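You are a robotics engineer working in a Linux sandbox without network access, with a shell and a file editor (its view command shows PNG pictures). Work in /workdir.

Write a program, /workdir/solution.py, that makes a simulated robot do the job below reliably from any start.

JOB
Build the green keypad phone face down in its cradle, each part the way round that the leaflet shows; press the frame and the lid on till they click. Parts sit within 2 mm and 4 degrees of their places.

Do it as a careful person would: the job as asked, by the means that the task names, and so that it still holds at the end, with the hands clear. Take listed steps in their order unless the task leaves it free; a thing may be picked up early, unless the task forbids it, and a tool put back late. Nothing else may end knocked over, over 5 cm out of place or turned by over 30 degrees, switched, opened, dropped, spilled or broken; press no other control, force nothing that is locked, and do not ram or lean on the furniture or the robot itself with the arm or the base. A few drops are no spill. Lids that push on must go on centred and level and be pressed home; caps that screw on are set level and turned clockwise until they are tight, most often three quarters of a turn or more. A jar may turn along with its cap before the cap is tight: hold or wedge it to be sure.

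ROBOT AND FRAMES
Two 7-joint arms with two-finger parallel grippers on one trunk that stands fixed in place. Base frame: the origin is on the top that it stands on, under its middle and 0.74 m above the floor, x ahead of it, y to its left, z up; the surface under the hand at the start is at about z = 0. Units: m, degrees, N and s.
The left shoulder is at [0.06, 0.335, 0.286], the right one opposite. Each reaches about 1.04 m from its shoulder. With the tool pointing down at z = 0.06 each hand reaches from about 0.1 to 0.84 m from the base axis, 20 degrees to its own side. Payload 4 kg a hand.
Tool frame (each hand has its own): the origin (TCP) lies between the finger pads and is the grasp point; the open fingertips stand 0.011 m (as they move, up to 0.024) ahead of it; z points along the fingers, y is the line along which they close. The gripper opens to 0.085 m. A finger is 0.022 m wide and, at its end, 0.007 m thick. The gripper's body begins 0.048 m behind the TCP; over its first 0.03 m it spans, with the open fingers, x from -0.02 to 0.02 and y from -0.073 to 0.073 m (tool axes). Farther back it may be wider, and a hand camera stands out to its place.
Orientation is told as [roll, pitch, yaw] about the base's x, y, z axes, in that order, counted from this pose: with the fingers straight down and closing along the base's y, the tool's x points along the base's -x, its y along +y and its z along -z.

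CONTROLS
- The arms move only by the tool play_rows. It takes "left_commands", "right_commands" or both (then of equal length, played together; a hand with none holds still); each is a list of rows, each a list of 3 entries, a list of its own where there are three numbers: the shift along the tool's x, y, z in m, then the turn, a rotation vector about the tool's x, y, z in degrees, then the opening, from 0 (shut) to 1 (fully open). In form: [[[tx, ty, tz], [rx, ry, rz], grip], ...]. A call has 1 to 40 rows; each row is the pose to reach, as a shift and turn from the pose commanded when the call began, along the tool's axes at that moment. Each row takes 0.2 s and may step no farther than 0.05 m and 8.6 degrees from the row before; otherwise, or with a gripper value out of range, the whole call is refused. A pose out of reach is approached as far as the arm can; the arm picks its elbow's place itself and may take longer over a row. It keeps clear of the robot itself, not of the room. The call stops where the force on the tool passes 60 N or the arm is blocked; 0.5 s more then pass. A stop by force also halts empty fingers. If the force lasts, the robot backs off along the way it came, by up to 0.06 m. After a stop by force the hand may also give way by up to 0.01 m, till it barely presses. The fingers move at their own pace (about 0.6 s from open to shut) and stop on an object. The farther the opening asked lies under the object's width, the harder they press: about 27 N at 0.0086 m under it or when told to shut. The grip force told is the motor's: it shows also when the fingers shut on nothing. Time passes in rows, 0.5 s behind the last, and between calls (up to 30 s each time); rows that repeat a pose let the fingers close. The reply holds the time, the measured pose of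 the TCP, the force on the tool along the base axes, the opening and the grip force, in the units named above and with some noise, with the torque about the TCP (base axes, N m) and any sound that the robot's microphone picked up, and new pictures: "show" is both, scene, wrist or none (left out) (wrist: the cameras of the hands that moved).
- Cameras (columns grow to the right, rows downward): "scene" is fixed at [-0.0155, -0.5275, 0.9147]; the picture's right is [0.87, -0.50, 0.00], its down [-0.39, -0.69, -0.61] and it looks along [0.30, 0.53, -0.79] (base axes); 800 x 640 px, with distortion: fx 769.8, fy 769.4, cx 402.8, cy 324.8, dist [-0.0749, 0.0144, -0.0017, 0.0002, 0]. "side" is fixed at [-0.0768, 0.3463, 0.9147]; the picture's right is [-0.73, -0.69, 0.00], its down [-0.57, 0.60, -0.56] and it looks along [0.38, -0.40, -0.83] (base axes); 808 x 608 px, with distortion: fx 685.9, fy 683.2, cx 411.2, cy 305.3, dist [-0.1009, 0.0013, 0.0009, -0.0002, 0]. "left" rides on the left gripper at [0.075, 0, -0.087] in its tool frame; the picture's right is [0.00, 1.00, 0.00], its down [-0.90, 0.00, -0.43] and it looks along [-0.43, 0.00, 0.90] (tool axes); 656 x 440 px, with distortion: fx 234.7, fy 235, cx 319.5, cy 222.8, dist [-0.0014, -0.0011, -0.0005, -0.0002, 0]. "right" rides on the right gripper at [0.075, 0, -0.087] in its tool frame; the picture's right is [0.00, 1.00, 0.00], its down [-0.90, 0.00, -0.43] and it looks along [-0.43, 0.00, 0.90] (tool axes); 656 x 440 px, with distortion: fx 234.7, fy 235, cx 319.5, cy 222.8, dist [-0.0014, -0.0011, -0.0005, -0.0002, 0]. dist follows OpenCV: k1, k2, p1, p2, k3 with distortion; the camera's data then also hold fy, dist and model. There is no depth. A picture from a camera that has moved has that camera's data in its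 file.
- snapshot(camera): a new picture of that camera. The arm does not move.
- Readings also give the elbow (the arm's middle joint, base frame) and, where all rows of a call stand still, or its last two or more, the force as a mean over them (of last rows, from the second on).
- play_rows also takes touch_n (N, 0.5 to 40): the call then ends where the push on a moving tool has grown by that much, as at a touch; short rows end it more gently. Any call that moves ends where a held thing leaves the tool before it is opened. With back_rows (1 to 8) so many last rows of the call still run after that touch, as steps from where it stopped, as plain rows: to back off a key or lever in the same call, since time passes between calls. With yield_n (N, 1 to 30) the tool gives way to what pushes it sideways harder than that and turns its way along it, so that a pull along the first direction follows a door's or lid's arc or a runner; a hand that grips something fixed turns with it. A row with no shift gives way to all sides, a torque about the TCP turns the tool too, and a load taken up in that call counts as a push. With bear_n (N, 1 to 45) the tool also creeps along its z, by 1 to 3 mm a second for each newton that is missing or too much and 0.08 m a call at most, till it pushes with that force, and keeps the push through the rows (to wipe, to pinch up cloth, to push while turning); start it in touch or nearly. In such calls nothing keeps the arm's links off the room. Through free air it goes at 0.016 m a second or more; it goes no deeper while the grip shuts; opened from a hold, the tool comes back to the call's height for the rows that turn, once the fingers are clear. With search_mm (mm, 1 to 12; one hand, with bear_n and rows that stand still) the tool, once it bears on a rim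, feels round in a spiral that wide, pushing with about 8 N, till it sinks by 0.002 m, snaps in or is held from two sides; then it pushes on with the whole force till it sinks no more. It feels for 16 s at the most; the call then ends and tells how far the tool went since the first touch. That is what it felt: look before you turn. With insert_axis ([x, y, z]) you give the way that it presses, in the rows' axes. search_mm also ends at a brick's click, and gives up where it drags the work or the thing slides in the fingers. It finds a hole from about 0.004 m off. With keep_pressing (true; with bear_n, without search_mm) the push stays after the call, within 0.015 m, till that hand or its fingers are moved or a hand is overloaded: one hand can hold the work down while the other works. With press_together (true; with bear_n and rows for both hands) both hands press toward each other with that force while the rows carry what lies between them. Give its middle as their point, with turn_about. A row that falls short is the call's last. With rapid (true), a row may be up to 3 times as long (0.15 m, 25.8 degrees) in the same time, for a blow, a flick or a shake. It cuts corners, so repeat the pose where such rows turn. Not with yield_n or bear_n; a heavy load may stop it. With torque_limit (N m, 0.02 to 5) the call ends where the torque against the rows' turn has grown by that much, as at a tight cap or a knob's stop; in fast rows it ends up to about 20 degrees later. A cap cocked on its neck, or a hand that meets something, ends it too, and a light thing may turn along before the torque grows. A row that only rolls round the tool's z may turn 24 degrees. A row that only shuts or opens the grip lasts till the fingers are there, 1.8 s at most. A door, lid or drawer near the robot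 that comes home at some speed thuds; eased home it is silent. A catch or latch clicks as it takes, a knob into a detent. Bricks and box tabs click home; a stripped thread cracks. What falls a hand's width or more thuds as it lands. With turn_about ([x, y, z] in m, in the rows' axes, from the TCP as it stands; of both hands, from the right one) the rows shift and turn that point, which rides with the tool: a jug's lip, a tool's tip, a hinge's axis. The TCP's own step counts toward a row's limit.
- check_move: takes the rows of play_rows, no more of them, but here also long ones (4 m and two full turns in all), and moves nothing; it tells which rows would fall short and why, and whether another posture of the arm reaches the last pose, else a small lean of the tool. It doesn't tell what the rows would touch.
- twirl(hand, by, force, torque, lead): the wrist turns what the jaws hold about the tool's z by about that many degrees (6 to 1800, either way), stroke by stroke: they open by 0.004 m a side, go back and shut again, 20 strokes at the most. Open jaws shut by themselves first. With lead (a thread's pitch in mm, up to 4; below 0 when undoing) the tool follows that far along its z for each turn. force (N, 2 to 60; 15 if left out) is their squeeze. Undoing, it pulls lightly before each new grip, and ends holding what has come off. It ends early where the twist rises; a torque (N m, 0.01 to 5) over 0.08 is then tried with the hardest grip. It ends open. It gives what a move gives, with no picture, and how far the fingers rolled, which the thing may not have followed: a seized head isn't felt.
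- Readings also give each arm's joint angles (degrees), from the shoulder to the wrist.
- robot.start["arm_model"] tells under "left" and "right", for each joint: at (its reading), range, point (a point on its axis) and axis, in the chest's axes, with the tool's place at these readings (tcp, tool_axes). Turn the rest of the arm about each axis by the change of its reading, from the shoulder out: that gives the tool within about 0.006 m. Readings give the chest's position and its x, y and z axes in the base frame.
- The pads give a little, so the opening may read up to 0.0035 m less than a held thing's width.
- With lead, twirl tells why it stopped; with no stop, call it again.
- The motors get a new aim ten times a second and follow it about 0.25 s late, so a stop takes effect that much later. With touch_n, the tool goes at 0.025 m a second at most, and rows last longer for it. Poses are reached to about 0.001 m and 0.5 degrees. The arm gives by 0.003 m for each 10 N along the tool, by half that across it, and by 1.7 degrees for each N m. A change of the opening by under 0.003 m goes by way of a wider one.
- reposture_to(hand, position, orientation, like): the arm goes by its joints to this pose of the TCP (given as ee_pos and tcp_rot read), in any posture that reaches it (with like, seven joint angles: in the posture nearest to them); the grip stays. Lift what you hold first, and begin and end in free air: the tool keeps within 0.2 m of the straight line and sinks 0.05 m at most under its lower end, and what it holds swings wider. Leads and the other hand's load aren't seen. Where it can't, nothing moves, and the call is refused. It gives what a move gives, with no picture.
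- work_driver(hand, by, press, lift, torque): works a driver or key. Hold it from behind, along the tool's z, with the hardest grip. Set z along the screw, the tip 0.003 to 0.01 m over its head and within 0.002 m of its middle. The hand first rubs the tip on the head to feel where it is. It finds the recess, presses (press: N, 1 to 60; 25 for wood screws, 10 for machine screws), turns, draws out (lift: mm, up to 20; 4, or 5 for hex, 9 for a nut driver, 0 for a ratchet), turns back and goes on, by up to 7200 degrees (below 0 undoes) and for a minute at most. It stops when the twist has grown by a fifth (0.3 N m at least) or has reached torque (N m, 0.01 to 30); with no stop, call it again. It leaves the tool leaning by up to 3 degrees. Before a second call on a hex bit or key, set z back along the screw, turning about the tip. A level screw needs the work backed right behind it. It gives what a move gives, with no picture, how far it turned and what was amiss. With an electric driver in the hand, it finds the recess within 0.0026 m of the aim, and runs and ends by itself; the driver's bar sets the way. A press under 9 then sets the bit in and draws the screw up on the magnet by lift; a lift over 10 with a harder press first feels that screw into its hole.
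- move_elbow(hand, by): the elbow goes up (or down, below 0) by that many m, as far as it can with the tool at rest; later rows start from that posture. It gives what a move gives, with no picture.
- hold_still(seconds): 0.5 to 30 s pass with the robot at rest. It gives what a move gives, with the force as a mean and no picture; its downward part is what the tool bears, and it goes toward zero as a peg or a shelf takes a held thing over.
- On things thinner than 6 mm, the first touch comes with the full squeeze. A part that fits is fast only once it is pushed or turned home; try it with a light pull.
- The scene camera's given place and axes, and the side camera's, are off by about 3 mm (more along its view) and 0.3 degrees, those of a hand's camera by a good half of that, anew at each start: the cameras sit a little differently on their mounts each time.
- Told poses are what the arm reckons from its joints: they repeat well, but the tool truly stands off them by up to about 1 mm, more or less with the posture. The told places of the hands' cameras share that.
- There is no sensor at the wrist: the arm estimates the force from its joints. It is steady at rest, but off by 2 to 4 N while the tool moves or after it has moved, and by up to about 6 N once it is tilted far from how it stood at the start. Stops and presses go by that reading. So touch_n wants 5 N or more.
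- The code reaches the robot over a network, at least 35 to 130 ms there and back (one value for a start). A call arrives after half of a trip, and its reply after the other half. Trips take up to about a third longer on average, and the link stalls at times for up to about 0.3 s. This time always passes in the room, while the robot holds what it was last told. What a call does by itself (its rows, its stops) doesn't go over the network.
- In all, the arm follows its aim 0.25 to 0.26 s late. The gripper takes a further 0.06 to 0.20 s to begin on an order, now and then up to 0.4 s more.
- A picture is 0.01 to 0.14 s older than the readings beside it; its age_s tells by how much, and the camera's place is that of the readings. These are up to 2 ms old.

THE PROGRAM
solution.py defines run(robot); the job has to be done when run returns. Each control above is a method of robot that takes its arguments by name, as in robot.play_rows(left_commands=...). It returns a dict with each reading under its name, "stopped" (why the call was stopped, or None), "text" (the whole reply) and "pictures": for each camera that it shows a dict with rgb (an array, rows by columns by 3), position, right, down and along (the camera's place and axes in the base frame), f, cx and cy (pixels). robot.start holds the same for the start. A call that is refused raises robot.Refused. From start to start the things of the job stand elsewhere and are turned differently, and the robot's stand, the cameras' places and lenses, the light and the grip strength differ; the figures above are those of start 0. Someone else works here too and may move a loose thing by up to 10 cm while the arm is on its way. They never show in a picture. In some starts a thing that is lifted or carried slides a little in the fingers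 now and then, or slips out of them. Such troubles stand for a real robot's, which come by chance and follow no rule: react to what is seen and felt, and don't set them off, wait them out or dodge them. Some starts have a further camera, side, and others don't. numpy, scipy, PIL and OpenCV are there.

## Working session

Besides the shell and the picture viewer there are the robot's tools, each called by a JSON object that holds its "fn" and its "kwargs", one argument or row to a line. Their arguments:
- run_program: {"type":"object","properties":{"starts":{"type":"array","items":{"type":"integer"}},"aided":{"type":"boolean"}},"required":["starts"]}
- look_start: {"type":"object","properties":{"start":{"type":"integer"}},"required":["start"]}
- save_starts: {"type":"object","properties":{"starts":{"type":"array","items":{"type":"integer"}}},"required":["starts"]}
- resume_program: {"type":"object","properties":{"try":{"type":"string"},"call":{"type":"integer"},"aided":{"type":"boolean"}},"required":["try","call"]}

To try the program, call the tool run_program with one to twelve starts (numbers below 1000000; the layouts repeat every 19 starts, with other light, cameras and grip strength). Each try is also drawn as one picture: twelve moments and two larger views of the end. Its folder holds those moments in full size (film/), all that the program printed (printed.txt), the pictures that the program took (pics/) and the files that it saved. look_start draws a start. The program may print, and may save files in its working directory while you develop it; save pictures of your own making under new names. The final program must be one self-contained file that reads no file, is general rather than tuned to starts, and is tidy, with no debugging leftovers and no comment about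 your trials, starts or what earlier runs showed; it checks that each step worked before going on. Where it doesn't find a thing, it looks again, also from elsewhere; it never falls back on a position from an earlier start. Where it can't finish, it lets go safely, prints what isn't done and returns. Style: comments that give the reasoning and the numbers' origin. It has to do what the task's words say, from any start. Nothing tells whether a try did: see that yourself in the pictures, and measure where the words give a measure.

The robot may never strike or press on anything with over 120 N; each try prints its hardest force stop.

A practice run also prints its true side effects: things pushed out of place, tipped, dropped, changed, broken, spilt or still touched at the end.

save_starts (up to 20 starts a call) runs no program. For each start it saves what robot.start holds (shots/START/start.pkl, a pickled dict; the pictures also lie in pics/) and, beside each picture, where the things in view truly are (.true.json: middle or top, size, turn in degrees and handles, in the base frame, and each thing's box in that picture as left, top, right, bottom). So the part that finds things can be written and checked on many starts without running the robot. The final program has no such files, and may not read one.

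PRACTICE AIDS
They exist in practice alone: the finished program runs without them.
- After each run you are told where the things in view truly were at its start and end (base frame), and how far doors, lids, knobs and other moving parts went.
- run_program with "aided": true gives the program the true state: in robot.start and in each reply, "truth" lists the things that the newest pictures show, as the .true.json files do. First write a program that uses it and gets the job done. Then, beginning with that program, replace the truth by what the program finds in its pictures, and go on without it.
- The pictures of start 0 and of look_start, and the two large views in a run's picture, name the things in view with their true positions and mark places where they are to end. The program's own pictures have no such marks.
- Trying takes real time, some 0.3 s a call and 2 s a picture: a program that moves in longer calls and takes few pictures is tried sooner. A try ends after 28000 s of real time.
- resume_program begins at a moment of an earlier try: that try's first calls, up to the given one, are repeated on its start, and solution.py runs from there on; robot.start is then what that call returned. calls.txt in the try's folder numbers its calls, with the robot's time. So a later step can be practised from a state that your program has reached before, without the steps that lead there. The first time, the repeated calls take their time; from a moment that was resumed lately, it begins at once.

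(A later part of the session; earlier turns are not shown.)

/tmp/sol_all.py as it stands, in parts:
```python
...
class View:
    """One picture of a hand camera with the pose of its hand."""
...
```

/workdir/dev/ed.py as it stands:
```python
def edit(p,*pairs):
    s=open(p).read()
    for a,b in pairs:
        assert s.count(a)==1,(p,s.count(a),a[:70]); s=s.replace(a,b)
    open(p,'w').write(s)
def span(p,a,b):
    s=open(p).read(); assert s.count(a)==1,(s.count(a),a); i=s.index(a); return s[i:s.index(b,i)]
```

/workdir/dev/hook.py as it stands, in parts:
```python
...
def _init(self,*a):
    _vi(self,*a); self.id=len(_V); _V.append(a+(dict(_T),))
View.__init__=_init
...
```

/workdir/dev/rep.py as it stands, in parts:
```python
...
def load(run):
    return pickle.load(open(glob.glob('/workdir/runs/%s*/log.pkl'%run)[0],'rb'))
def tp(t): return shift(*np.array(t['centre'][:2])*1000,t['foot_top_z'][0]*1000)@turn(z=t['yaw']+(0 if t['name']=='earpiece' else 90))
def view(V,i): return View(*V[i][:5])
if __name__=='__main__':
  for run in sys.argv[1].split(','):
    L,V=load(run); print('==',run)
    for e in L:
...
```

{"fn": "run_program", "kwargs": {
  "starts": [3,11,6],
  "aided": true
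}}

```text
start 3: the program did not end by itself; ended at 4691 s after 3081 calls; force stops 0; side effects: none; picture: runs/029_start3/film.png
truly, at the start (base frame, m): front shell middle [0.331, 0.298, 0.019], turned -80.0 degrees; rubber keypad middle [0.208, 0.276, 0.017], turned -80.0 degrees; small display middle [0.224, 0.184, 0.017], turned -80.0 degrees; earpiece middle [0.225, -0.113, 0.017], turned -94.0 degrees; logic board middle [0.347, 0.205, 0.017], turned -80.0 degrees; round loudspeaker middle [0.27, -0.116, 0.018], turned -94.0 degrees; square camera middle [0.266, -0.172, 0.018], turned -94.0 degrees; vibration motor middle [0.222, -0.169, 0.018], turned -94.0 degrees; slim battery middle [0.249, -0.053, 0.018], turned -94.0 degrees; middle frame middle [0.407, -0.06, 0.014], turned -64.0 degrees; battery lid middle [0.355, -0.217, 0.012], turned 56.0 degrees; front parts board middle [0.295, 0.244, 0.008], turned -80.0 degrees; keypad phone leaflet middle [0.617, 0.096, 0.133], turned -87.0 degrees; rear parts board middle [0.325, -0.116, 0.008], turned -94.0 degrees; red scrap tray middle [0.31, 0.545, 0.011], turned -90.0 degrees
truly, at the end (base frame, m): front shell middle [0.35, 0.08, 0.016], turned -90.0 degrees; rubber keypad middle [0.32, 0.08, 0.015], turned -90.0 degrees; small display middle [0.372, 0.08, 0.015], turned -90.0 degrees; earpiece middle [0.457, 0.009, 0.002], turned 155.0 degrees; logic board middle [0.35, 0.08, 0.019], turned -90.0 degrees; round loudspeaker middle [0.345, 0.038, 0.015], turned -81.0 degrees; square camera middle [0.4, 0.08, 0.027], turned -180.0 degrees; vibration motor middle [0.377, 0.064, 0.026], turned -90.0 degrees; slim battery middle [0.329, 0.079, 0.027], turned -90.0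 degrees; middle frame middle [0.35, 0.08, 0.022], turned -90.0 degrees; battery lid middle [0.35, 0.08, 0.028], turned -90.0 degrees; black rubber pad middle [0.14, -0.615, 0.018], turned -90.0 degrees; keypad phone leaflet middle [0.617, 0.096, 0.133], turned -87.0 degrees; pink phone body middle [0.24, -0.615, 0.019], turned -90.0 degrees; phone parts board middle [0.24, -0.615, 0.008], turned -90.0 degrees; front parts board middle [0.296, 0.244, 0.008], turned -80.0 degrees
 no room for the fingers.
The front shell leaves no room for the fingers.
The front shell leaves no room for the fingers.
Trying again: the fingers closed to 47.6 mm on the front shell.
Trying again: dropped earpiece.
The earpiece does not lie face up.
Trying again: the fingers missed the tumbled earpiece.
The earpiece does not lie face up.
Trying again: the fingers missed the tumbled earpiece.
The earpiece does not lie face up.
The earpiece leaves no room for the fingers.
The earpiece does not lie face up.
Trying again: the fingers missed the tumbled earpiece.
The earpiece does not lie face up.
Trying again: the fingers missed the tumbled earpiece.
The earpiece does not lie face up.
The earpiece leaves no room for the fingers.
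The earpiece does not lie face up.
Trying again: the fingers missed the tumbled earpiece.
The earpiece does not lie face up.
Trying again: the fingers missed the tumbled earpiece.
The earpiece does not lie face up.
The earpiece leaves no room for the fingers.
The earpiece does not lie face up.
Trying again: the fingers missed the tumbled earpiece.
The earpiece does not lie face up.
Trying again: the fingers missed the tumbled earpiece.
The earpiece does not lie face up.
The earpiece leaves no room for the fingers.
The earpiece does not lie face up.
Trying again: the fingers missed the tumbled earpiece.
GAVE UP the earpiece could not be put in
Trying again: dropped display.
Trying again: dropped keypad.
Trying again: dropped logic board.
Trying again: dropped middle frame.
Trying again: dropped vibration motor.
Trying again: dropped square camera.
The square camera does not lie face up.
The square camera does not lie face up.
The square camera does not lie face up.
The square camera does not lie face up.
The square camera does not lie face up.
The square camera does not lie face up.
Trying again: dropped loudspeaker.
Trying again: the loudspeaker is not to be found.
Trying again: the loudspeaker is not to be found.
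Trying again: the loudspeaker is not to be found.
Trying again: the loudspeaker is not to be found.
Trying again: the loudspeaker is not to be found.
Trying again: the loudspeaker is not to be found.
Trying again: the loudspeaker is not to be found.
Trying again: the loudspeaker is not to be found.
Trying again: the loudspeaker is not to be found.
GAVE UP the loudspeaker could not be put in
Trying again: dropped battery.
Trying again: dropped lid.
The phone is built; the frame and the lid have clicked.
calls 3081 t 4690.5

start 11: the program ran to its end; ended at 4236 s after 2756 calls; force stops 0; side effects: kp board is still touched; picture: runs/029_start11/film.png
truly, at the start (base frame, m): front shell middle [0.292, 0.315, 0.019], turned -70.0 degrees; rubber keypad middle [0.175, 0.273, 0.017], turned -70.0 degrees; small display middle [0.207, 0.184, 0.017], turned -70.0 degrees; earpiece middle [0.25, -0.109, 0.017], turned -90.0 degrees; logic board middle [0.324, 0.227, 0.017], turned -70.0 degrees; round loudspeaker middle [0.295, -0.109, 0.018], turned -90.0 degrees; square camera middle [0.295, -0.165, 0.018], turned -90.0 degrees; vibration motor middle [0.25, -0.165, 0.018], turned -90.0 degrees; slim battery middle [0.27, -0.047, 0.018], turned -90.0 degrees; middle frame middle [0.426, -0.073, 0.014], turned -81.0 degrees; battery lid middle [0.089, -0.181, 0.004], turned -2.0 degrees; rear parts board middle [0.35, -0.105, 0.008], turned -90.0 degrees; keypad phone leaflet middle [0.616, 0.091, 0.133], turned -91.0 degrees; front parts board middle [0.266, 0.256, 0.008], turned -70.0 degrees; red scrap tray middle [0.31, 0.545, 0.011], turned -90.0 degrees
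truly, at the end (base frame, m): front shell middle [0.35, 0.08, 0.016], turned -90.0 degrees; rubber keypad middle [0.321, 0.08, 0.015], turned -90.0 degrees; small display middle [0.372, 0.079, 0.015], turned -90.0 degrees; earpiece middle [0.405, 0.08, 0.015], turned -91.0 degrees; logic board middle [0.172, -0.702, 0.191], turned -166.0 degrees; round loudspeaker middle [0.377, 0.087, 0.026], turned -92.0 degrees; square camera middle [0.4, 0.079, 0.027], turned -91.0 degrees; vibration motor middle [0.376, 0.064, 0.026], turned 90.0 degrees; slim battery middle [0.328, 0.08, 0.027], turned -90.0 degrees; middle frame middle [0.35, 0.08, 0.022], turned -90.0 degrees; battery lid middle [0.35, 0.08, 0.028], turned -90.0 degrees; black rubber pad middle [0.14, -0.615, 0.018], turned -90.0 degrees; front parts board middle [0.268, 0.253, 0.008], turned -71.0 degrees; pink phone body middle [0.24, -0.615, 0.019], turned -90.0 degrees; phone parts board middle [0.24, -0.615, 0.008], turned -90.0 degrees; rear parts board middle [0.35, -0.106, 0.008], turned -90.0 degrees
Trying again: dropped front shell.
Trying again: dropped earpiece.
Trying again: dropped display.
Trying again: dropped keypad.
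Trying again: dropped logic board.
Trying again: the fingers closed to 31.1 mm on the logic board.
Trying again: the logic board is not to be found.
Trying again: the logic board is not to be found.
Trying again: the logic board is not to be found.
Trying again: the logic board is not to be found.
Trying again: the logic board is not to be found.
Trying again: the logic board is not to be found.
Trying again: the logic board is not to be found.
Trying again: the logic board is not to be found.
GAVE UP the logic board could not be put in
Trying again: dropped middle frame.
Trying again: the fingers met something on the way down to the middle frame.
Trying again: the fingers met something on the way down to the middle frame.
Trying again: the middle frame is not to be found.
The middle frame leaves no room for the fingers.
Trying again: dropped vibration motor.
The vibration motor does not lie face up.
The vibration motor does not lie face up.
Trying again: the part has slipped out of the fingers.
The vibration motor does not lie face up.
Trying again: the part has slipped out of the fingers.
The vibration motor does not lie face up.
Trying again: the right hand did not get to its pose (the arm fell short).
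The vibration motor does not lie face up.
The vibration motor does not lie face up.
The vibration motor does not lie face up.
Trying again: the part has slipped out of the fingers.
The square camera does not lie face up.
Trying again: the right hand did not get to its pose (the arm fell short).
While letting go, the part has slipped out of the fingers.
Trying again: dropped loudspeaker.
Trying again: the fingers closed to 11.9 mm on the loudspeaker.
Trying again: the fingers closed to 13.6 mm on the loudspeaker.
Trying again: dropped battery.
Trying again: dropped lid.
Trying again: the lid is not to be found.
The phone is built; the frame and the lid have clicked.
calls 2756 t 4235.9

start 6: the program ran to its end; ended at 5652 s after 3645 calls; force stops 0; side effects: none; picture: runs/029_start6/film.png
truly, at the start (base frame, m): front shell middle [0.319, 0.282, 0.019], turned -103.0 degrees; rubber keypad middle [0.197, 0.309, 0.017], turned -103.0 degrees; small display middle [0.176, 0.217, 0.017], turned -103.0 degrees; earpiece middle [0.225, -0.059, 0.017], turned -97.0 degrees; logic board middle [0.298, 0.19, 0.017], turned -103.0 degrees; round loudspeaker middle [0.269, -0.064, 0.018], turned -97.0 degrees; square camera middle [0.263, -0.12, 0.018], turned -97.0 degrees; vibration motor middle [0.218, -0.114, 0.018], turned -97.0 degrees; slim battery middle [0.252, 0.0, 0.018], turned -97.0 degrees; middle frame middle [0.207, -0.293, 0.006], turned -83.0 degrees; battery lid middle [0.387, -0.177, 0.012], turned 17.0 degrees; rear parts board middle [0.325, -0.067, 0.008], turned -97.0 degrees; keypad phone leaflet middle [0.597, 0.148, 0.133], turned -82.0 degrees; front parts board middle [0.264, 0.245, 0.008], turned -103.0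 degrees; red scrap tray middle [0.31, 0.545, 0.011], turned -90.0 degrees
truly, at the end (base frame, m): front shell middle [0.35, 0.08, 0.016], turned -90.0 degrees; rubber keypad middle [0.32, 0.079, 0.015], turned -90.0 degrees; small display middle [0.372, 0.079, 0.015], turned -90.0 degrees; earpiece middle [0.405, 0.08, 0.015], turned -90.0 degrees; logic board middle [0.35, 0.079, 0.019], turned -90.0 degrees; round loudspeaker middle [0.377, -0.006, 0.011], turned 38.0 degrees; square camera middle [0.4, 0.08, 0.027], turned 0.0 degrees; vibration motor middle [0.377, 0.065, 0.026], turned -90.0 degrees; slim battery middle [0.329, 0.079, 0.027], turned -90.0 degrees; middle frame middle [0.35, 0.08, 0.022], turned -90.0 degrees; battery lid middle [0.35, 0.08, 0.028], turned -90.0 degrees; rear parts board middle [0.325, -0.067, 0.008], turned -97.0 degrees; black rubber pad middle [0.14, -0.615, 0.018], turned -90.0 degrees; front parts board middle [0.264, 0.245, 0.008], turned -103.0 degrees; pink phone body middle [0.24, -0.615, 0.019], turned -90.0 degrees; phone parts board middle [0.24, -0.615, 0.008], turned -90.0 degrees

The square camera does not lie face up.
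Trying again: the square camera is not to be found.
The square camera does not lie face up.
The square camera does not lie face up.
The square camera does not lie face up.
The square camera does not lie face up.
The square camera does not lie face up.
The square camera does not lie face up.
The square camera does not lie face up.
The square camera does not lie face up.
The square camera does not lie face up.
The square camera does not lie face up.
The square camera does not lie face up.
The square camera does not lie face up.
The square camera does not lie face up.
The square camera does not lie face up.
The square camera does not lie face up.
The square camera does not lie face up.
Trying again: the square camera is not to be found.
The square camera does not lie face up.
The square camera does not lie face up.
The square camera does not lie face up.
The square camera does not lie face up.
The square camera does not lie face up.
The square camera does not lie face up.
The square camera does not lie face up.
The square camera does not lie face up.
The square camera does not lie face up.
The square camera does not lie face up.
The square camera does not lie face up.
The square camera does not lie face up.
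The square camera does not lie face up.
The square camera does not lie face up.
The square camera does not lie face up.
The square camera does not lie face up.
Trying again: the square camera is not to be found.
The square camera does not lie face up.
The square camera does not lie face up.
The square camera does not lie face up.
The square camera does not lie face up.
The square camera does not lie face up.
The square camera does not lie face up.
The square camera does not lie face up.
The square camera does not lie face up.
The square camera does not lie face up.
Trying again: dropped loudspeaker.
Trying again: the loudspeaker is not to be found.
Trying again: the loudspeaker is not to be found.
Trying again: the loudspeaker is not to be found.
Trying again: the loudspeaker is not to be found.
Trying again: the loudspeaker is not to be found.
Trying again: the loudspeaker is not to be found.
Trying again: the loudspeaker is not to be found.
Trying again: the loudspeaker is not to be found.
Trying again: the loudspeaker is not to be found.
GAVE UP the loudspeaker could not be put in
Trying again: dropped battery.
Trying again: dropped lid.
The phone is built; the frame and the lid have clicked.
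calls 3645 t 5651.8
```

```bash
cd /workdir; ls -la runs/029_start*/; tail -5 runs/029_start3/printed.txt; tail -3 runs/029_start3/calls.txt; free -m
```

```text
runs/029_start11/:
total 701944
drwxr-xr-x  4 agent agent      4096 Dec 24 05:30 .
drwxr-xr-x 83 agent agent      4096 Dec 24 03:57 ..
-rw-r--r--  1 agent agent     63541 Jan  1  1970 calls.txt
drwxr-xr-x  2 agent agent      4096 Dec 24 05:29 film
-rw-r--r--  1 agent agent   1282699 Jan  1  1970 film.png
-rw-r--r--  1 agent agent 717246475 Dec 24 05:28 log.pkl
drwxr-xr-x  2 agent agent     69632 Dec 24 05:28 pics
-rw-r--r--  1 agent agent      2047 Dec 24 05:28 printed.txt
-rw-r--r--  1 agent agent     91908 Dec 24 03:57 solution.py

runs/029_start3/:
total 585880
drwxr-xr-x  4 agent agent      4096 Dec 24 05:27 .
drwxr-xr-x 83 agent agent      4096 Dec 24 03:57 ..
-rw-r--r--  1 agent agent     71442 Jan  1  1970 calls.txt
drwxr-xr-x  2 agent agent      4096 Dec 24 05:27 film
-rw-r--r--  1 agent agent   1203726 Jan  1  1970 film.png
-rw-r--r--  1 agent agent 598468684 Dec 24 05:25 log.pkl
drwxr-xr-x  2 agent agent     69632 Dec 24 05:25 pics
-rw-r--r--  1 agent agent      4133 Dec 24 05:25 printed.txt
-rw-r--r--  1 agent agent     91908 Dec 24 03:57 solution.py

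runs/029_start6/:
total 808984
drwxr-xr-x  4 agent agent      4096 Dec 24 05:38 .
drwxr-xr-x 83 agent agent      4096 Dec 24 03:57 ..
-rw-r--r--  1 agent agent     84669 Jan  1  1970 calls.txt
drwxr-xr-x  2 agent agent      4096 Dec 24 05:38 film
-rw-r--r--  1 agent agent   1243387 Jan  1  1970 film.png
-rw-r--r--  1 agent agent 826876522 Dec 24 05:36 log.pkl
drwxr-xr-x  2 agent agent     69632 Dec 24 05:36 pics
-rw-r--r--  1 agent agent      3757 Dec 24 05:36 printed.txt
-rw-r--r--  1 agent agent     91908 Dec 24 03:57 solution.py
GAVE UP the loudspeaker could not be put in
Trying again: dropped battery.
Trying again: dropped lid.
The phone is built; the frame and the lid have clicked.
calls 3081 t 4690.5
3079 4688.9 s play_rows
3080 4689.0 s snapshot
3081 4690.5 s play_rows
               total        used        free      shared  buff/cache   available
Mem:            3984         341        3476          13         405        3642
Swap:              0           0           0
```

```bash
cd /workdir; df -h . | tail -1; du -sh runs; cd dev; cat > slim.py <<'E'
# split a big log: pictures become PNG bytes
import sys,pickle,cv2,glob
for r in sys.argv[1:]:
    f=glob.glob('/workdir/runs/%s*/log.pkl'%r)[0]
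    try: L,V=pickle.load(open(f,'rb'))
    except Exception as e: print(r,e); continue
    for v in V:
        p=v[0]
        if 'rgb' in p: p['png']=cv2.imencode('.png',p.pop('rgb'))[1].tobytes()
    pickle.dump((L,V),open(f,'wb')); del L,V
E
python slim.py 029_start3 029_start11 029_start6; python - <<'E'
from ed import *
edit('rep.py',("def view(V,i): return View(*V[i][:5])","""def view(V,i):
    p=V[i][0]
    if 'png' in p: p=dict(p,rgb=cv2.imdecode(np.frombuffer(p['png'],np.uint8),1))
    return View(p,*V[i][1:5])"""))
edit('hook.py',("_V.append(a+(dict(_T),))","_V.append((dict({k:x for k,x in a[0].items() if k!='rgb'},png=cv2.imencode('.png',a[0]['rgb'])[1].tobytes()),)+a[1:]+(dict(_T),))"))
E
ls -la ../runs/029*/log.pkl
```

```text
/dev/vda        252G   15G   67G  18% /
12G	runs
029_start3 Ran out of input
-rw-r--r-- 1 agent agent 313241540 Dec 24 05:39 ../runs/029_start11/log.pkl
-rw-r--r-- 1 agent agent 598468684 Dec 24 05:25 ../runs/029_start3/log.pkl
-rw-r--r-- 1 agent agent 340881180 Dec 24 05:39 ../runs/029_start6/log.pkl
```

```bash
cd /workdir && ls && wc -l src/* && cat mk.sh && cat src/10_head.py src/20_models.py
```

```text
dev
mk.sh
out
pics
runs
shots
solution.py
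src
src_v1
src_v2
start0
   56 src/10_head.py
  169 src/20_models.py
  291 src/30_vision.py
  275 src/40_arm.py
  832 src/50_task.py
 1623 total
#!/bin/sh
cd /workdir
if [ "$1" = final ]; then
  cat src/*.py | python -c "
import sys,re
s=sys.stdin.read()
s=s.replace('''    def note(self, *args):\n        pass\n\n''','')
s=re.sub(r'^ *self\.note\(.*\n','',s,flags=re.M)
open('solution.py','w').write(s)"
else cat src/*.py dev/hook.py > solution.py; fi
python -c "import ast;ast.parse(open('solution.py').read())"; wc -l solution.py
import collections
import copy
import itertools

import cv2
import numpy as np
from scipy.spatial.transform import Rotation


# ------------------------------------------------------------------ poses

def shift(x=0.0, y=0.0, z=0.0):
    pose = np.eye(4)
    pose[:3, 3] = x, y, z
    return pose


def turn(x=0.0, y=0.0, z=0.0):
    """The pose that turns by this rotation vector."""
    pose = np.eye(4)
    pose[:3, :3] = Rotation.from_rotvec([x, y, z], degrees=True).as_matrix()
    return pose


def rotvec(pose):
    return Rotation.from_matrix(pose[:3, :3]).as_rotvec(degrees=True)


def apply(pose, points):
    return np.asarray(points, float) @ pose[:3, :3].T + pose[:3, 3]


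def between(a, b):
    """Pose b as seen from pose a."""
    return np.linalg.inv(a) @ b


def heading(pose):
    """Direction of a pose's x axis in the table plane (its y axis is read: that stays level when a tool leans)."""
    return np.degrees(np.arctan2(-pose[0, 1], pose[1, 1]))


def wrap(angle, period=360.0):
    return (angle + period / 2) % period - period / 2


def norm(vector):
    return float(np.linalg.norm(vector))


class Trouble(Exception):
    """A step did not work out; the text says what was seen or felt."""


class OutOfReach(Trouble):
    """The arm did not get to a pose."""


# ------------------------------------------------------------------ what the things look like

# A paint is a box in the colour space of View: lightness, red over green, blue over yellow.
# The boxes hold what the hand cameras show of each surface in light and shade, once the mat is balanced.
PAINTS = {
    "black": ((3.0, 4.35), (-0.10, 0.08), (-0.05, 0.20)),
    "glass": ((3.0, 4.60), (-0.30, 0.04), (-0.05, 0.20)),   # black that mirrors, amid green
    "dark": ((3.0, 4.50), (-0.04, 0.16), (-0.25, 0.12)),    # a narrow black into which gold or copper bleeds
    "jet": ((3.0, 4.05), (-0.04, 0.16), (-0.25, 0.12)),     # darker than anything else is in the hand's shadow
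    "slate": ((3.9, 4.65), (-0.04, 0.04), (-0.02, 0.07)),
    "cream": ((4.9, 5.62), (0.00, 0.07), (-0.18, -0.07)),
    "white": ((4.8, 5.62), (-0.01, 0.06), (-0.07, 0.00)),
    "green": ((3.6, 5.00), (-0.80, -0.42), (-0.08, 0.03)),
    "blue": ((4.2, 5.00), (-0.48, -0.12), (0.20, 0.75)),
    "gold": ((4.5, 5.55), (0.08, 0.27), (-0.75, -0.28)),
    "orange": ((4.2, 5.20), (0.27, 0.58), (-1.30, -0.55)),
    "copper": ((4.2, 5.05), (0.18, 0.42), (-0.80, -0.25)),
    "red": ((4.1, 5.00), (0.42, 1.10), (-0.60, -0.15)),
    "pale": ((4.8, 5.62), (-0.01, 0.25), (-0.15, 0.02)),   # a small bright patch into which red bleeds
    "paper": ((4.3, 5.62), (-0.01, 0.07), (-0.14, -0.02)),
    "board": ((4.6, 5.50), (-0.085, -0.025), (0.05, 0.15)),
    "mat": ((4.4, 5.30), (-0.27, -0.17), (0.01, 0.09)),
}

SLACK = np.array([0.2, 0.06, 0.06])   # in each channel, a difference that is just clear to see

# A face is a prism over an outline (anticlockwise), from one height to another; a print has no thickness.
Face = collections.namedtuple("Face", "outline low top paint")
# Samples of edges: foot and top of the wall, the directions outward and along, the paints on both sides, and
# whether the edge belongs to a narrow stripe, which a rough pose would mistake for its neighbour.
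Edges = collections.namedtuple("Edges", "low top normal tangent inside outside narrow")


def alike(paint, other):
    return all(a[0] < b[1] and b[0] < a[1] for a, b in zip(PAINTS[paint], PAINTS[other]))


def box(u0, u1, v0, v1, corner=0.0):
    corners = [(u1 - corner, v1 - corner), (u0 + corner, v1 - corner), (u0 + corner, v0 + corner),
               (u1 - corner, v0 + corner)]
    angles = np.radians(np.linspace(0, 90, 7 if corner else 1))
    return np.vstack([np.add(centre, corner * np.c_[np.cos(angles + k * np.pi / 2), np.sin(angles + k * np.pi / 2)])
                      for k, centre in enumerate(corners)])


def disc(u, v, radius):
    angles = np.linspace(0, 2 * np.pi, 48, endpoint=False)
    return np.c_[u + radius * np.cos(angles), v + radius * np.sin(angles)]


def along(outline, spacing):
    """Evenly spaced points on an outline with their outward normals."""
    sides = np.roll(outline, -1, axis=0) - outline
    lengths = np.linalg.norm(sides, axis=1)
    ends = np.cumsum(lengths)
    count = max(8, int(ends[-1] / spacing))
    runs = (np.arange(count) + 0.5) / count * ends[-1]
    index = np.searchsorted(ends, runs)
    direction = sides[index] / lengths[index, None]
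    points = outline[index] + direction * (runs - ends[index] + lengths[index])[:, None]
    return points, direction[:, ::-1] * (1, -1)


class Model:
    """A thing as its body and the faces on it, in its own frame: u toward the phone's top end, v across, z up
    from its underside. From these come probes (spots of known paint) and edge samples."""

    def __init__(self, name, faces, height=None):
        self.name, self.faces = name, faces
        self.body = faces[0]
        self.length, self.width = np.ptp(self.body.outline, axis=0)
        self.height = height or max(face.top for face in faces)
        self.small = self.length < 30
        self.rim = np.pad(along(self.body.outline, 3)[0], ((0, 0), (0, 1)))   # points round its underside
        self.sample_edges()
        self.place_probes()

    def uppermost(self, point, below):
        """The number of the last face before this one that covers the point, or -1."""
        covering = [index for index, face in enumerate(self.faces[:below])
                    if cv2.pointPolygonTest(face.outline.astype(np.float32), tuple(map(float, point)), False) > 0]
        return covering[-1] if covering else -1

    def sample_edges(self):
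        samples = []
        for index, face in enumerate(self.faces):
            narrow = not self.small and np.ptp(face.outline, axis=0).min() < 3
            for point, normal in zip(*along(face.outline, 0.7 if self.small else 1.5)):
                if self.uppermost(point - 0.5 * normal, len(self.faces)) == index:
                    under = self.uppermost(point + 0.7 * normal, index)
                    samples.append(((*point, face.low), (*point, face.top), (*normal, 0), (-normal[1], normal[0], 0),
                                    face.paint or "", under >= 0 and self.faces[under].paint or "", narrow))
        self.edges = Edges(*map(np.array, zip(*samples)))

    def place_probes(self):
        """Groups of spots: one for each paint, and a ring round the body where its paint must not be.

        Colours bleed by about two pixels, so the spots keep 3 mm from borders where there is room for that."""
        cell = 0.25
        origin = self.body.outline.min(axis=0) - 1
        paints = np.zeros((np.ptp(self.body.outline, axis=0)[::-1] / cell + 9).astype(int), np.uint8)
        names = [None] + list(dict.fromkeys(face.paint for face in self.faces if face.paint))
        for face in self.faces:
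            cv2.fillPoly(paints, [np.round((face.outline - origin) / cell).astype(np.int32)], names.index(face.paint))
        points, normals = along(self.body.outline, (self.length + self.width) / 12)
        around = "jet" if self.body.paint == "dark" else self.body.paint
        self.probes = [(around, False, points + (2.5 if self.small else 3.5) * normals)]
        for number, paint in enumerate(names[1:], 1):
            depth = cv2.distanceTransform((paints == number).astype(np.uint8), cv2.DIST_L2, 5) * cell
            spots = np.argwhere(depth >= min(3.0, 0.7 * depth.max()))[:, ::-1] * cell + origin
            chosen = [spots[0]]
            gaps = np.full(len(spots), np.inf)
            for _ in range(10 if self.small or number > 1 else 28):   # each as far as can be from those before
                gaps = np.minimum(gaps, np.linalg.norm(spots - chosen[-1], axis=1))
                chosen.append(spots[gaps.argmax()])
            self.probes.append((paint, True, np.array(chosen)))


def printed(outline, height, paint):
    return Face(outline, height, height, paint)


def block(name, length, width, height, paint):
    return Model(name, [Face(box(-length / 2, length / 2, -width / 2, width / 2), 0, height, paint)])


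# All sizes were measured in close pictures from the hand cameras.
PHONE = box(-63, 63, -27, 27, 7)
CRADLE = Model("cradle", [
    Face(box(-82.15, 82.15, -41.9, 41.9, 7), -12, 0, "cream"),
    printed(np.array([[80, 0], [70, 10], [70, -10]], float), 0.3, "red")])
SHELL = Model("front shell", [
    Face(PHONE, 0, 3.4, "green"),
    printed(box(-0.3, 43.5, -17.9, 17.9, 1), 1.5, "glass"),
    printed(box(-49.9, -8.8, -19.8, 19.8, 3), 1.5, None)], height=8.4)
EARPIECE = Model("earpiece", [
    Face(box(-9, 9, -4.5, 4.5, 2), 0, 2.8, "dark"),
    printed(box(-5.5, 5.5, -3.05, 3.05, 2.5), 3.2, "gold")])
DISPLAY = Model("display", [
    Face(box(-25, 25, -19.9, 19.9), 0, 3, "white"),
    printed(box(-24.8, -10.8, -12, 12), 3.4, "orange")])
KEYPAD = Model("keypad", [
    Face(box(-23, 23, -22, 22, 2.5), 0, 3, "white"),
    printed(box(17.3, 21.2, -15, 15), 3.3, "blue")]
    + [printed(disc(u, v, 1.5), 3.2, None) for u in (-19, -11, -3, 5, 13) for v in (-13, 0, 13)])
LOGIC_BOARD = Model("logic board", [
    Face(np.array([(60.3, 17.5), (53.3, 17.5), (53.3, 24.45), (-53.3, 24.45), (-53.3, 17.5), (-60.3, 17.5),
                   (-60.3, -17.5), (-53.3, -17.5), (-53.3, -24.45), (53.3, -24.45), (53.3, -17.5), (60.3, -17.5)]),
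         0, 1.7, "blue"),
    printed(box(-47.5, -21.6, 0.5, 17.3, 1), 2.8, "gold"),
    printed(box(-1.8, 22.1, -12.9, 12.9, 1), 5, "white")])
FRAME = Model("middle frame", [Face(PHONE, 0, 7, "slate")]
              + [printed(box(-0.6, 4.5, v - 1.25, v + 1.25), 7.3, "gold") for v in (-6, -10, -14)], height=12)
MOTOR = Model("vibration motor", [
    Face(box(-8, 8, -3.5, 3.5, 1), 0, 5.7, "red"),
    printed(box(-4.1, 4.1, -2.05, 2.05), 6, "pale")])
CAMERA = Model("square camera", [
    Face(box(-5.5, 5.5, -5.5, 5.5, 1), 0, 4.8, "copper"),
    printed(disc(0, 0, 4.35), 6, "dark")])
LOUDSPEAKER = Model("loudspeaker", [
    Face(disc(0, 0, 10), 0, 5.7, "white"),
    printed(disc(0, 0, 7.85), 6, "black")])
BATTERY = Model("battery", [
    Face(box(-28, 28, -19, 19, 1.5), 0, 6, "cream"),
    printed(box(19, 27.8, -18.8, 18.8), 6, "red")])
LID = Model("lid", [Face(PHONE, 0, 9, "green"), printed(disc(50.2, 0, 6.65), 9.2, "glass")]
            + [printed(box(u - 0.9, u + 0.9, -18, 18), 9, None) for u in range(-50, -15, 5)])
```

```bash
cd /workdir && cat src/50_task.py | head -330
```

```text
# ------------------------------------------------------------------ the leaflet's steps

# A handle is a place midway between two opposite walls, at the height for the fingertips, with its y across them.
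# depth: how much of the walls' height the pads then cover; cost: how much worse it is than the part's best handle.
Handle = collections.namedtuple("Handle", "place width depth cost")
# base: what the part sits in; seat: where, in the base's frame; rim: how far the guides round the seat stand over it;
# symmetry: the turn after which it looks and fits the same (0: round); pad: a flat spot (u, z) to press on.
Step = collections.namedtuple("Step", "part base seat rim handles symmetry pad")
# turned: by how much the part's frame is turned within its symmetry; hold: the tool in that frame;
# opening: of the fingers on their way down.
Grip = collections.namedtuple("Grip", "arm turned handle hold opening")


def walls(width, tips, top, spots, turned=0, middle=0.0):
    """Handles at these spots along two walls, which face across the part or, turned by 90 degrees, along it."""
    return [Handle(shift(middle, 0, tips) @ turn(z=turned) @ shift(spot), width, top - tips, abs(spot) / 2 + turned / 6)
            for spot in spots]


def sides(part, tips, top=None):
    """Handles on a part's own walls. All but the first are for a part that has fallen beside or onto something."""
    spots = (0, 7, -7) if part.small else (0, 12, -12) if part.length < 60 else (0, 16, -16, 32, -32, 48, -48)
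    handles = walls(part.width, tips, top or part.body.top, spots)
    if part.length < 60:
        handles += walls(part.length, tips, part.body.top, spots, 90)
    return handles


SHELL_WALL = 4.5   # its height; only the posts at the corners stand higher
# The logic board is only 1.7 mm thick, so it is taken by the metal can on its back.
BY_THE_CAN = walls(25.8, 2.2, 5, [0], 0, 10.15) + walls(23.9, 2.2, 5, [0], 90, 10.15)

# Each seat is the middle of the play (about 0.5 mm each way) that the part has in its guides.
STEPS = [
    Step(SHELL, CRADLE, shift(), 4.0, sides(SHELL, 1.0, SHELL_WALL), 360, (22, 1.5)),
    Step(EARPIECE, SHELL, shift(55, 0, 1.5) @ turn(z=90), 3.0, sides(EARPIECE, 0.3), 180, (0, 3)),
    Step(DISPLAY, SHELL, shift(21.5, 0, 1.5), 3.0, sides(DISPLAY, 0.3), 360, (0, 3)),
    Step(KEYPAD, SHELL, shift(-29.9, 0, 1.5), 3.0, sides(KEYPAD, 0.3), 360, (0, 3)),
    Step(LOGIC_BOARD, SHELL, shift(-0.2, 0, 4.5), 4.0, BY_THE_CAN, 360, (10, 5)),
    Step(FRAME, SHELL, shift(0, 0, 4.5), 4.0, sides(FRAME, 2.0), 360, (-12, 7)),
    Step(MOTOR, FRAME, shift(26.1, -15, 7), 2.0, sides(MOTOR, 2.4), 180, (0, 6)),
    Step(CAMERA, FRAME, shift(49.8, 0, 7), 2.0, sides(CAMERA, 2.4), 90, (0, 6)),
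    Step(LOUDSPEAKER, FRAME, shift(26, 8, 7), 2.0, sides(LOUDSPEAKER, 2.4), 0, (0, 6)),
    Step(BATTERY, FRAME, shift(-22.2, 0, 7), 3.0, sides(BATTERY, 2.0), 360, (0, 6)),
    Step(LID, FRAME, shift(0, 0, 7), 7.0, sides(LID, 3.0), 360, (0, 9))]
CLICKING = (FRAME, LID)

BOARD_LEVEL, CRADLE_LEVEL, STAND_LEVEL = 8.0, 12.0, 15.0   # of their tops, over the mat
LEVELS = (0.0, BOARD_LEVEL, STAND_LEVEL, 22.0)             # where a part may come to lie; the last is the phone
LOOK_HEIGHT = 35.0    # over a grip, for the close pictures
FAIR_MISFIT, FAIR_SUPPORT = 0.4, 0.55   # a part in plain view has a misfit under 0.25 and a support over 0.65
FIRM = 12.0           # N of squeeze
# The farthest that the hand can lean each way, 25 mm clear of the mat. Together they make a quarter turn.
TURNING_LEANS = (52, -38)


def level(pose, z=None):
    """The pose laid flat, at its own height or another."""
    return shift(pose[0, 3], pose[1, 3], pose[2, 3] if z is None else z) @ turn(z=heading(pose))


def tilt(pose):
    return np.degrees(np.arccos(min(abs(pose[2, 2]), 1.0)))


def apart(a, b):
    """The distance between two poses in the table plane."""
    return norm(a[:2, 3] - b[:2, 3])


def holding(handle, lean, flip):
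    """The tool in a part's frame, leaning about the line along which it closes, its camera to one end or the other."""
    tool = turn(y=lean) @ turn(z=flip) @ DOWN
    # A leaning pad touches the part in a triangle at its lower corner; the triangle's middle goes to the handle.
    lower, reach = -np.sign(round(tool[2, 0], 6)), tip_reach(handle.width)
    inset = handle.depth / (3 * abs(np.tan(np.radians(lean))) + 1e-6)
    contact, corner = apply(tool, [(lower * max(PAD_HALF_WIDTH - inset, 0), 0, reach),
                                   (lower * PAD_HALF_WIDTH, 0, reach)])
    return handle.place @ shift(-contact[0], 0, -corner[2]) @ tool


def levelled(handle, pose, share):
    """The handle of a sloping part, rolled toward the level about its lower wall by this share of the slope."""
    slope = np.degrees(np.arcsin((pose @ handle.place)[2, 1]))
    lower = shift(y=-np.sign(slope) * handle.width / 2)
    return handle._replace(place=handle.place @ lower @ turn(x=-slope * share) @ np.linalg.inv(lower),
                           cost=handle.cost + abs(slope) * (0.5 + share))


def handles_at(step, pose):
    """The handles of a part at this pose. On a slope the fingers may need to stand more upright than the part."""
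    return [levelled(handle, pose, share) for handle in step.handles
            for share in ((0, 0.5, 1) if tilt(pose) > 5 else (0,))]


def lifted(grip, pose, height):
    """The tool at this height over its grip on a part at this pose."""
    return shift(*(pose @ grip.handle.place)[:3, 2] * height) @ pose @ grip.hold


def finger_points(opening):
    """Points on the fingers' ends and outsides in the tool's frame, with 1 mm to spare."""
    half, tip = opening / 2, tip_reach(opening)
    return np.array([(x, side * (half + out), tip - up) for x in (-12, -6, 0, 6, 12) for side in (1, -1)
                     for out, up in ((0, 0), (8, 0), (11, 8), (17, 18), (25, 30))])


def angles_for(step, span=360):
    span = min(span, step.symmetry)
    return np.arange(-span / 2, span / 2 + 0.1, 7.5 if step.part.small else 4)


def spread(step, u, v, z, lean, yaw):
    """A spread for fit. A small part's lean does not show in a picture, nor a round one's yaw."""
    lean = min(lean, 0.3) if step.part.small else lean
    return u, v, z, lean, lean, yaw if step.symmetry else 0.01


def covers(face, pose, points, margin=0):
    """Which points lie over or under the rectangle round a face of a thing at this pose."""
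    local = apply(np.linalg.inv(pose), points)[..., :2]
    return ((face.outline.min(axis=0) - margin < local) & (local < face.outline.max(axis=0) + margin)).all(axis=-1)


def fingertips_on(point, angle):
    """The upright tool, with this heading, whose shut fingertips end at the point."""
    return shift(*point) @ turn(z=angle) @ DOWN @ shift(z=-tip_reach(0))


# ------------------------------------------------------------------ the job

class Record:
    """What has happened so far with the part whose turn it is, so that no mistake is made twice."""

    def __init__(self, pose):
        self.last_seen = self.lost_at = pose     # where it last lay, and where the hand was when trouble came
        self.grip = None                         # the one last planned
        self.mistaken = []                       # spots where a close look did not show it
        self.failed = []                         # places of handles that did not hold
        self.unreached = []                      # grips that the arm could not get to
        self.misses = 0                          # how often the fingers closed past it


class Job:
    def __init__(self, robot):
        self.room = Room()
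        self.arms = {side: Arm(robot, side, self.room) for side in OUTWARD}
        self.arm = None                          # the one at work; the other is parked
        self.views = []                          # of the whole table, from the last survey
        self.cradle = None                       # as last seen
        self.furniture = []                      # the boards and stands with their poses
        self.built = {CRADLE: np.eye(4)}         # what is in place, in the cradle's frame
        self.lying = {}                          # the loose parts, as last seen
        self.clearing = None                     # an arm and a spot where it can turn a part over
        self.record = Record(np.eye(4))

    def use(self, arm):
        for other in self.arms.values():
            if other is not arm:
                other.park()
        self.arm = arm

    def seat(self, step):
        return self.cradle @ self.built[step.base] @ step.seat

    def things(self, but):
        """All known things with their poses, but for this one."""
        poses = {**self.lying, **{thing: self.cradle @ pose for thing, pose in self.built.items()}}
        return [(thing, pose) for thing, pose in poses.items() if thing is not but] + self.furniture

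    def on_phone(self, pose):
        return covers(SHELL.body, self.cradle, pose[:3, 3])

    def note(self, *args):
        pass

    # ---- finding

    def survey(self, offset=0.0):
        """Pictures of the whole table, 130 mm apart so that each spot is clear of the fingers in one of them.
        Each hand is rolled toward the trunk to take in the space beside it."""
        self.views = []
        for arm in sorted(self.arms.values(), key=lambda arm: (arm is not self.arm, arm.side == "left")):
            self.use(arm)
            outward, snapshots = OUTWARD[arm.side], []
            arm.opening = FULL_OPENING
            for y in {"left": (360, 230, 100), "right": (-480, -350, -220, -90)}[arm.side]:
                arm.travel(shift(340, y - offset * outward, 125) @ turn(y=10) @ turn(z=90 * outward) @ DOWN, height=100)
                snapshots.append(arm.snapshot())
            if arm.gain is None:
                arm.calibrate(snapshots)
            self.views += [View(*snapshot, arm.mount, arm.gain) for snapshot in snapshots]

    def sight_parts(self, steps):
        """Find the parts of these steps in the survey, face up on their stands, the frame and the lid near the mat."""
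        taken = [(SHELL.body, self.cradle)]
        # Large parts first: they are the surer finds, and their details must not pass for small parts.
        for step in sorted(steps, key=lambda step: (step.part is LID, -step.part.length)):
            finds = self.search_table(step, [3.0 if step.part in CLICKING else STAND_LEVEL], taken)
            misfit, pose = min(finds, key=lambda find: find[0])
            self.note("survey", step.part, [], pose, misfit, 0)
            if misfit < FAIR_MISFIT:
                self.lying[step.part] = pose
                taken.append((step.part.body, pose))

    def take_stock(self):
        """Find the cradle, the leaflet and the parts as they are laid out."""
        for offset in (0.0, 65.0, 30.0):
            self.survey(offset)
            misfit, self.cradle = search(CRADLE, self.views, shift(300, 0, CRADLE_LEVEL), 240,
                                         np.arange(-180, 180, 4), 3.0)
            if misfit < FAIR_MISFIT:
                break
        else:
            raise Trouble("the cradle is not to be seen")
        self.room.leaflet_foot = find_leaflet(self.views, self.cradle)[1:]
        self.sight_parts(STEPS)
        boards = find_patches(self.views, "board", level(self.cradle, BOARD_LEVEL), 560, 2.0)
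        self.furniture = [(block("board", short, long, BOARD_LEVEL, "board"), level(pose, 0))
                          for pose, short, long in boards if 150 < short < long < 280]
        # A stand is two thirds as large as its part, and ends 13 mm short of a long one's ends.
        self.furniture += [(block("stand", max(part.length * 2 / 3, part.length - 26), part.width * 2 / 3,
                                  STAND_LEVEL - BOARD_LEVEL, "slate"), level(pose, BOARD_LEVEL))
                           for part, pose in self.lying.items() if part not in CLICKING]

    def allowing(self, taken=(), margin=0):
        """A test for where a part can be: before the leaflet, short of the neighbouring workplaces, not within the
        faces that are taken and not where it was looked for in vain."""
        def allowed(points):
            x, y = points[..., 0], points[..., 1]
            a, b = self.room.leaflet_foot
            free = (0 < x) & (x < a + b * y) & (-600 < y - self.cradle[1, 3]) & (y - self.cradle[1, 3] < 420)
            for face, pose in taken:
                free &= ~covers(face, pose, points, margin)
            for pose in self.record.mistaken:
                free &= np.hypot(x - pose[0, 3], y - pose[1, 3]) > 12
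            return free
        return allowed

    def lookalikes(self, step, tumbled=False):
        """The faces in sight, with their poses, whose paint is like the one by which a small part is known."""
        order = list(self.built)
        covered = order[1:order.index(step.base)]
        paint = "gold" if step.part is EARPIECE and not tumbled else step.part.body.paint
        return [(face, pose) for thing, pose in self.things(step.part) if step.part.small and thing not in covered
                for face in thing.faces if face.paint and alike(face.paint, paint)]

    def search_table(self, step, levels, taken):
        """The best misfit and pose of a part, face up, in each picture of the survey and at each level. A large
        part may lie across two pictures."""
        part = step.part
        areas = [([view], view.camera[1, 3], 260) for view in self.views] + [(self.views, -60, 480)] * (not part.small)
        return [search(part, views, shift(270, y, z), reach, angles_for(step), 1.25 if part.small else 2.5,
                       self.allowing(taken)) for views, y, reach in areas for z in levels]

    def seek(self, step):
        """The likeliest place in the survey for a part that has got lost, or None. It may lie on anything, a small
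        one on any of its faces, and most likely near the way that it was carried."""
        part, start, end = step.part, self.record.last_seen, self.record.lost_at

        def doubt(misfit, pose, lookalikes):   # what is seen at a slant may be 8 mm from where it seems to be
            detour = apart(start, pose) + apart(pose, end) - apart(start, end)
            return misfit + min(detour / 3000, 0.2) + 0.15 * (not self.allowing(lookalikes, 8)(pose[:3, 3]))

        lookalikes = self.lookalikes(step)
        finds = [(doubt(misfit, pose, lookalikes), pose) for misfit, pose in self.search_table(step, LEVELS, lookalikes)
                 if misfit < FAIR_MISFIT + 0.1]
        if part.small:
            lookalikes = self.lookalikes(step, tumbled=True)
            finds += [(doubt(0.15, pose, lookalikes), pose) for view in self.views
                      for pose, _, _ in find_tumbled(part, view, shift(270, view.camera[1, 3], 10), 260, 0.8, 6)
                      if self.allowing(lookalikes)(pose[:3, 3])]
        return min(finds, key=lambda find: find[0], default=(0, None))[1]

    def leads(self, step):
        """Places to look for a lost part: the three likeliest from each of three surveys, taken from other spots."""
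        for offset in (0.0, 65.0, 30.0):
            self.survey(offset)
            self.sight_parts([later for later in STEPS if later.part not in (step.part, *self.built)])
            for _ in range(3):
                lead = self.seek(step)
                if lead is not None:
                    self.note("survey", step.part, [], lead, 0, 0)
                    yield lead

    def measure(self, step, views, guess, reach, span):
        """The pose of a part that lies face up in these close views, or None."""
        part = step.part
        allowed = self.allowing(self.lookalikes(step) if reach > 20 else ())
        finds = sorted((search(part, views, level(guess, z), reach, angles_for(step, span),
                               0.7 if part.small else 1.5, allowed) for z in range(0, 32, 4)), key=lambda find: find[0])
        misfit, starts = finds[0][0], [pose for _, pose in finds[:3]]
        if not part.small:   # it may lean on something
            starts += [starts[0] @ turn(x, y) for x in (0, -14, 14) for y in (0, -6, 6) if x or y]
        pose, support = best_fit(part.edges, views, starts, spread(step, 5, 5, 5, 4, 5), 4 if part.small else 8)
        self.note("measure", part, views, pose, misfit, support)
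        return pose if support > max(FAIR_SUPPORT, misfit + 0.36) else None

    def sight_base(self, step, views, poses):
        """Renew the poses of the cradle and of the step's base from views that show the part at these poses.

        The arm's reckoning is off by a millimetre or two, differently in each posture; that drops out when seat and
        part are taken from the same pictures."""
        def clear_of(parts):
            things = [(part, self.cradle @ self.built[part]) for part in parts]
            return [view.without((step.part, pose), *things) for view, pose in zip(views, poses)]

        order = list(self.built)
        clear, known = clear_of(order[1:]), level(self.cradle, CRADLE_LEVEL)
        pose, support = fit(CRADLE.edges, clear, self.cradle, (4, 4, 2, 0.25, 0.25, 2), known, rough=7)
        if support < 0.75:
            start = search(CRADLE, clear, known, 12, np.arange(-4, 5), 1.0)[1]
            pose, support = fit(CRADLE.edges, clear, start, (4, 4, 2, 0.25, 0.25, 2), known, rough=7)
        self.note("cradle", CRADLE, clear, pose, 0, support)
        if support < 0.6:
            raise Trouble("the cradle does not show clearly")
        self.cradle = pose
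        if step.base is not CRADLE:   # the phone has some play in the cradle
            clear = clear_of(order[order.index(step.base) + 1:])
            pose, support = fit(step.base.edges, clear, self.cradle @ self.built[step.base],
                                (0.4, 0.4, 0.01, 0.01, 0.01, 0.3), rough=3)
            self.note("base", step.base, clear, pose, 0, support)
            if support > 0.7:
                self.built[step.base] = between(self.cradle, pose)

    # ---- picking

    def ground(self, part, points, margin=0):
```

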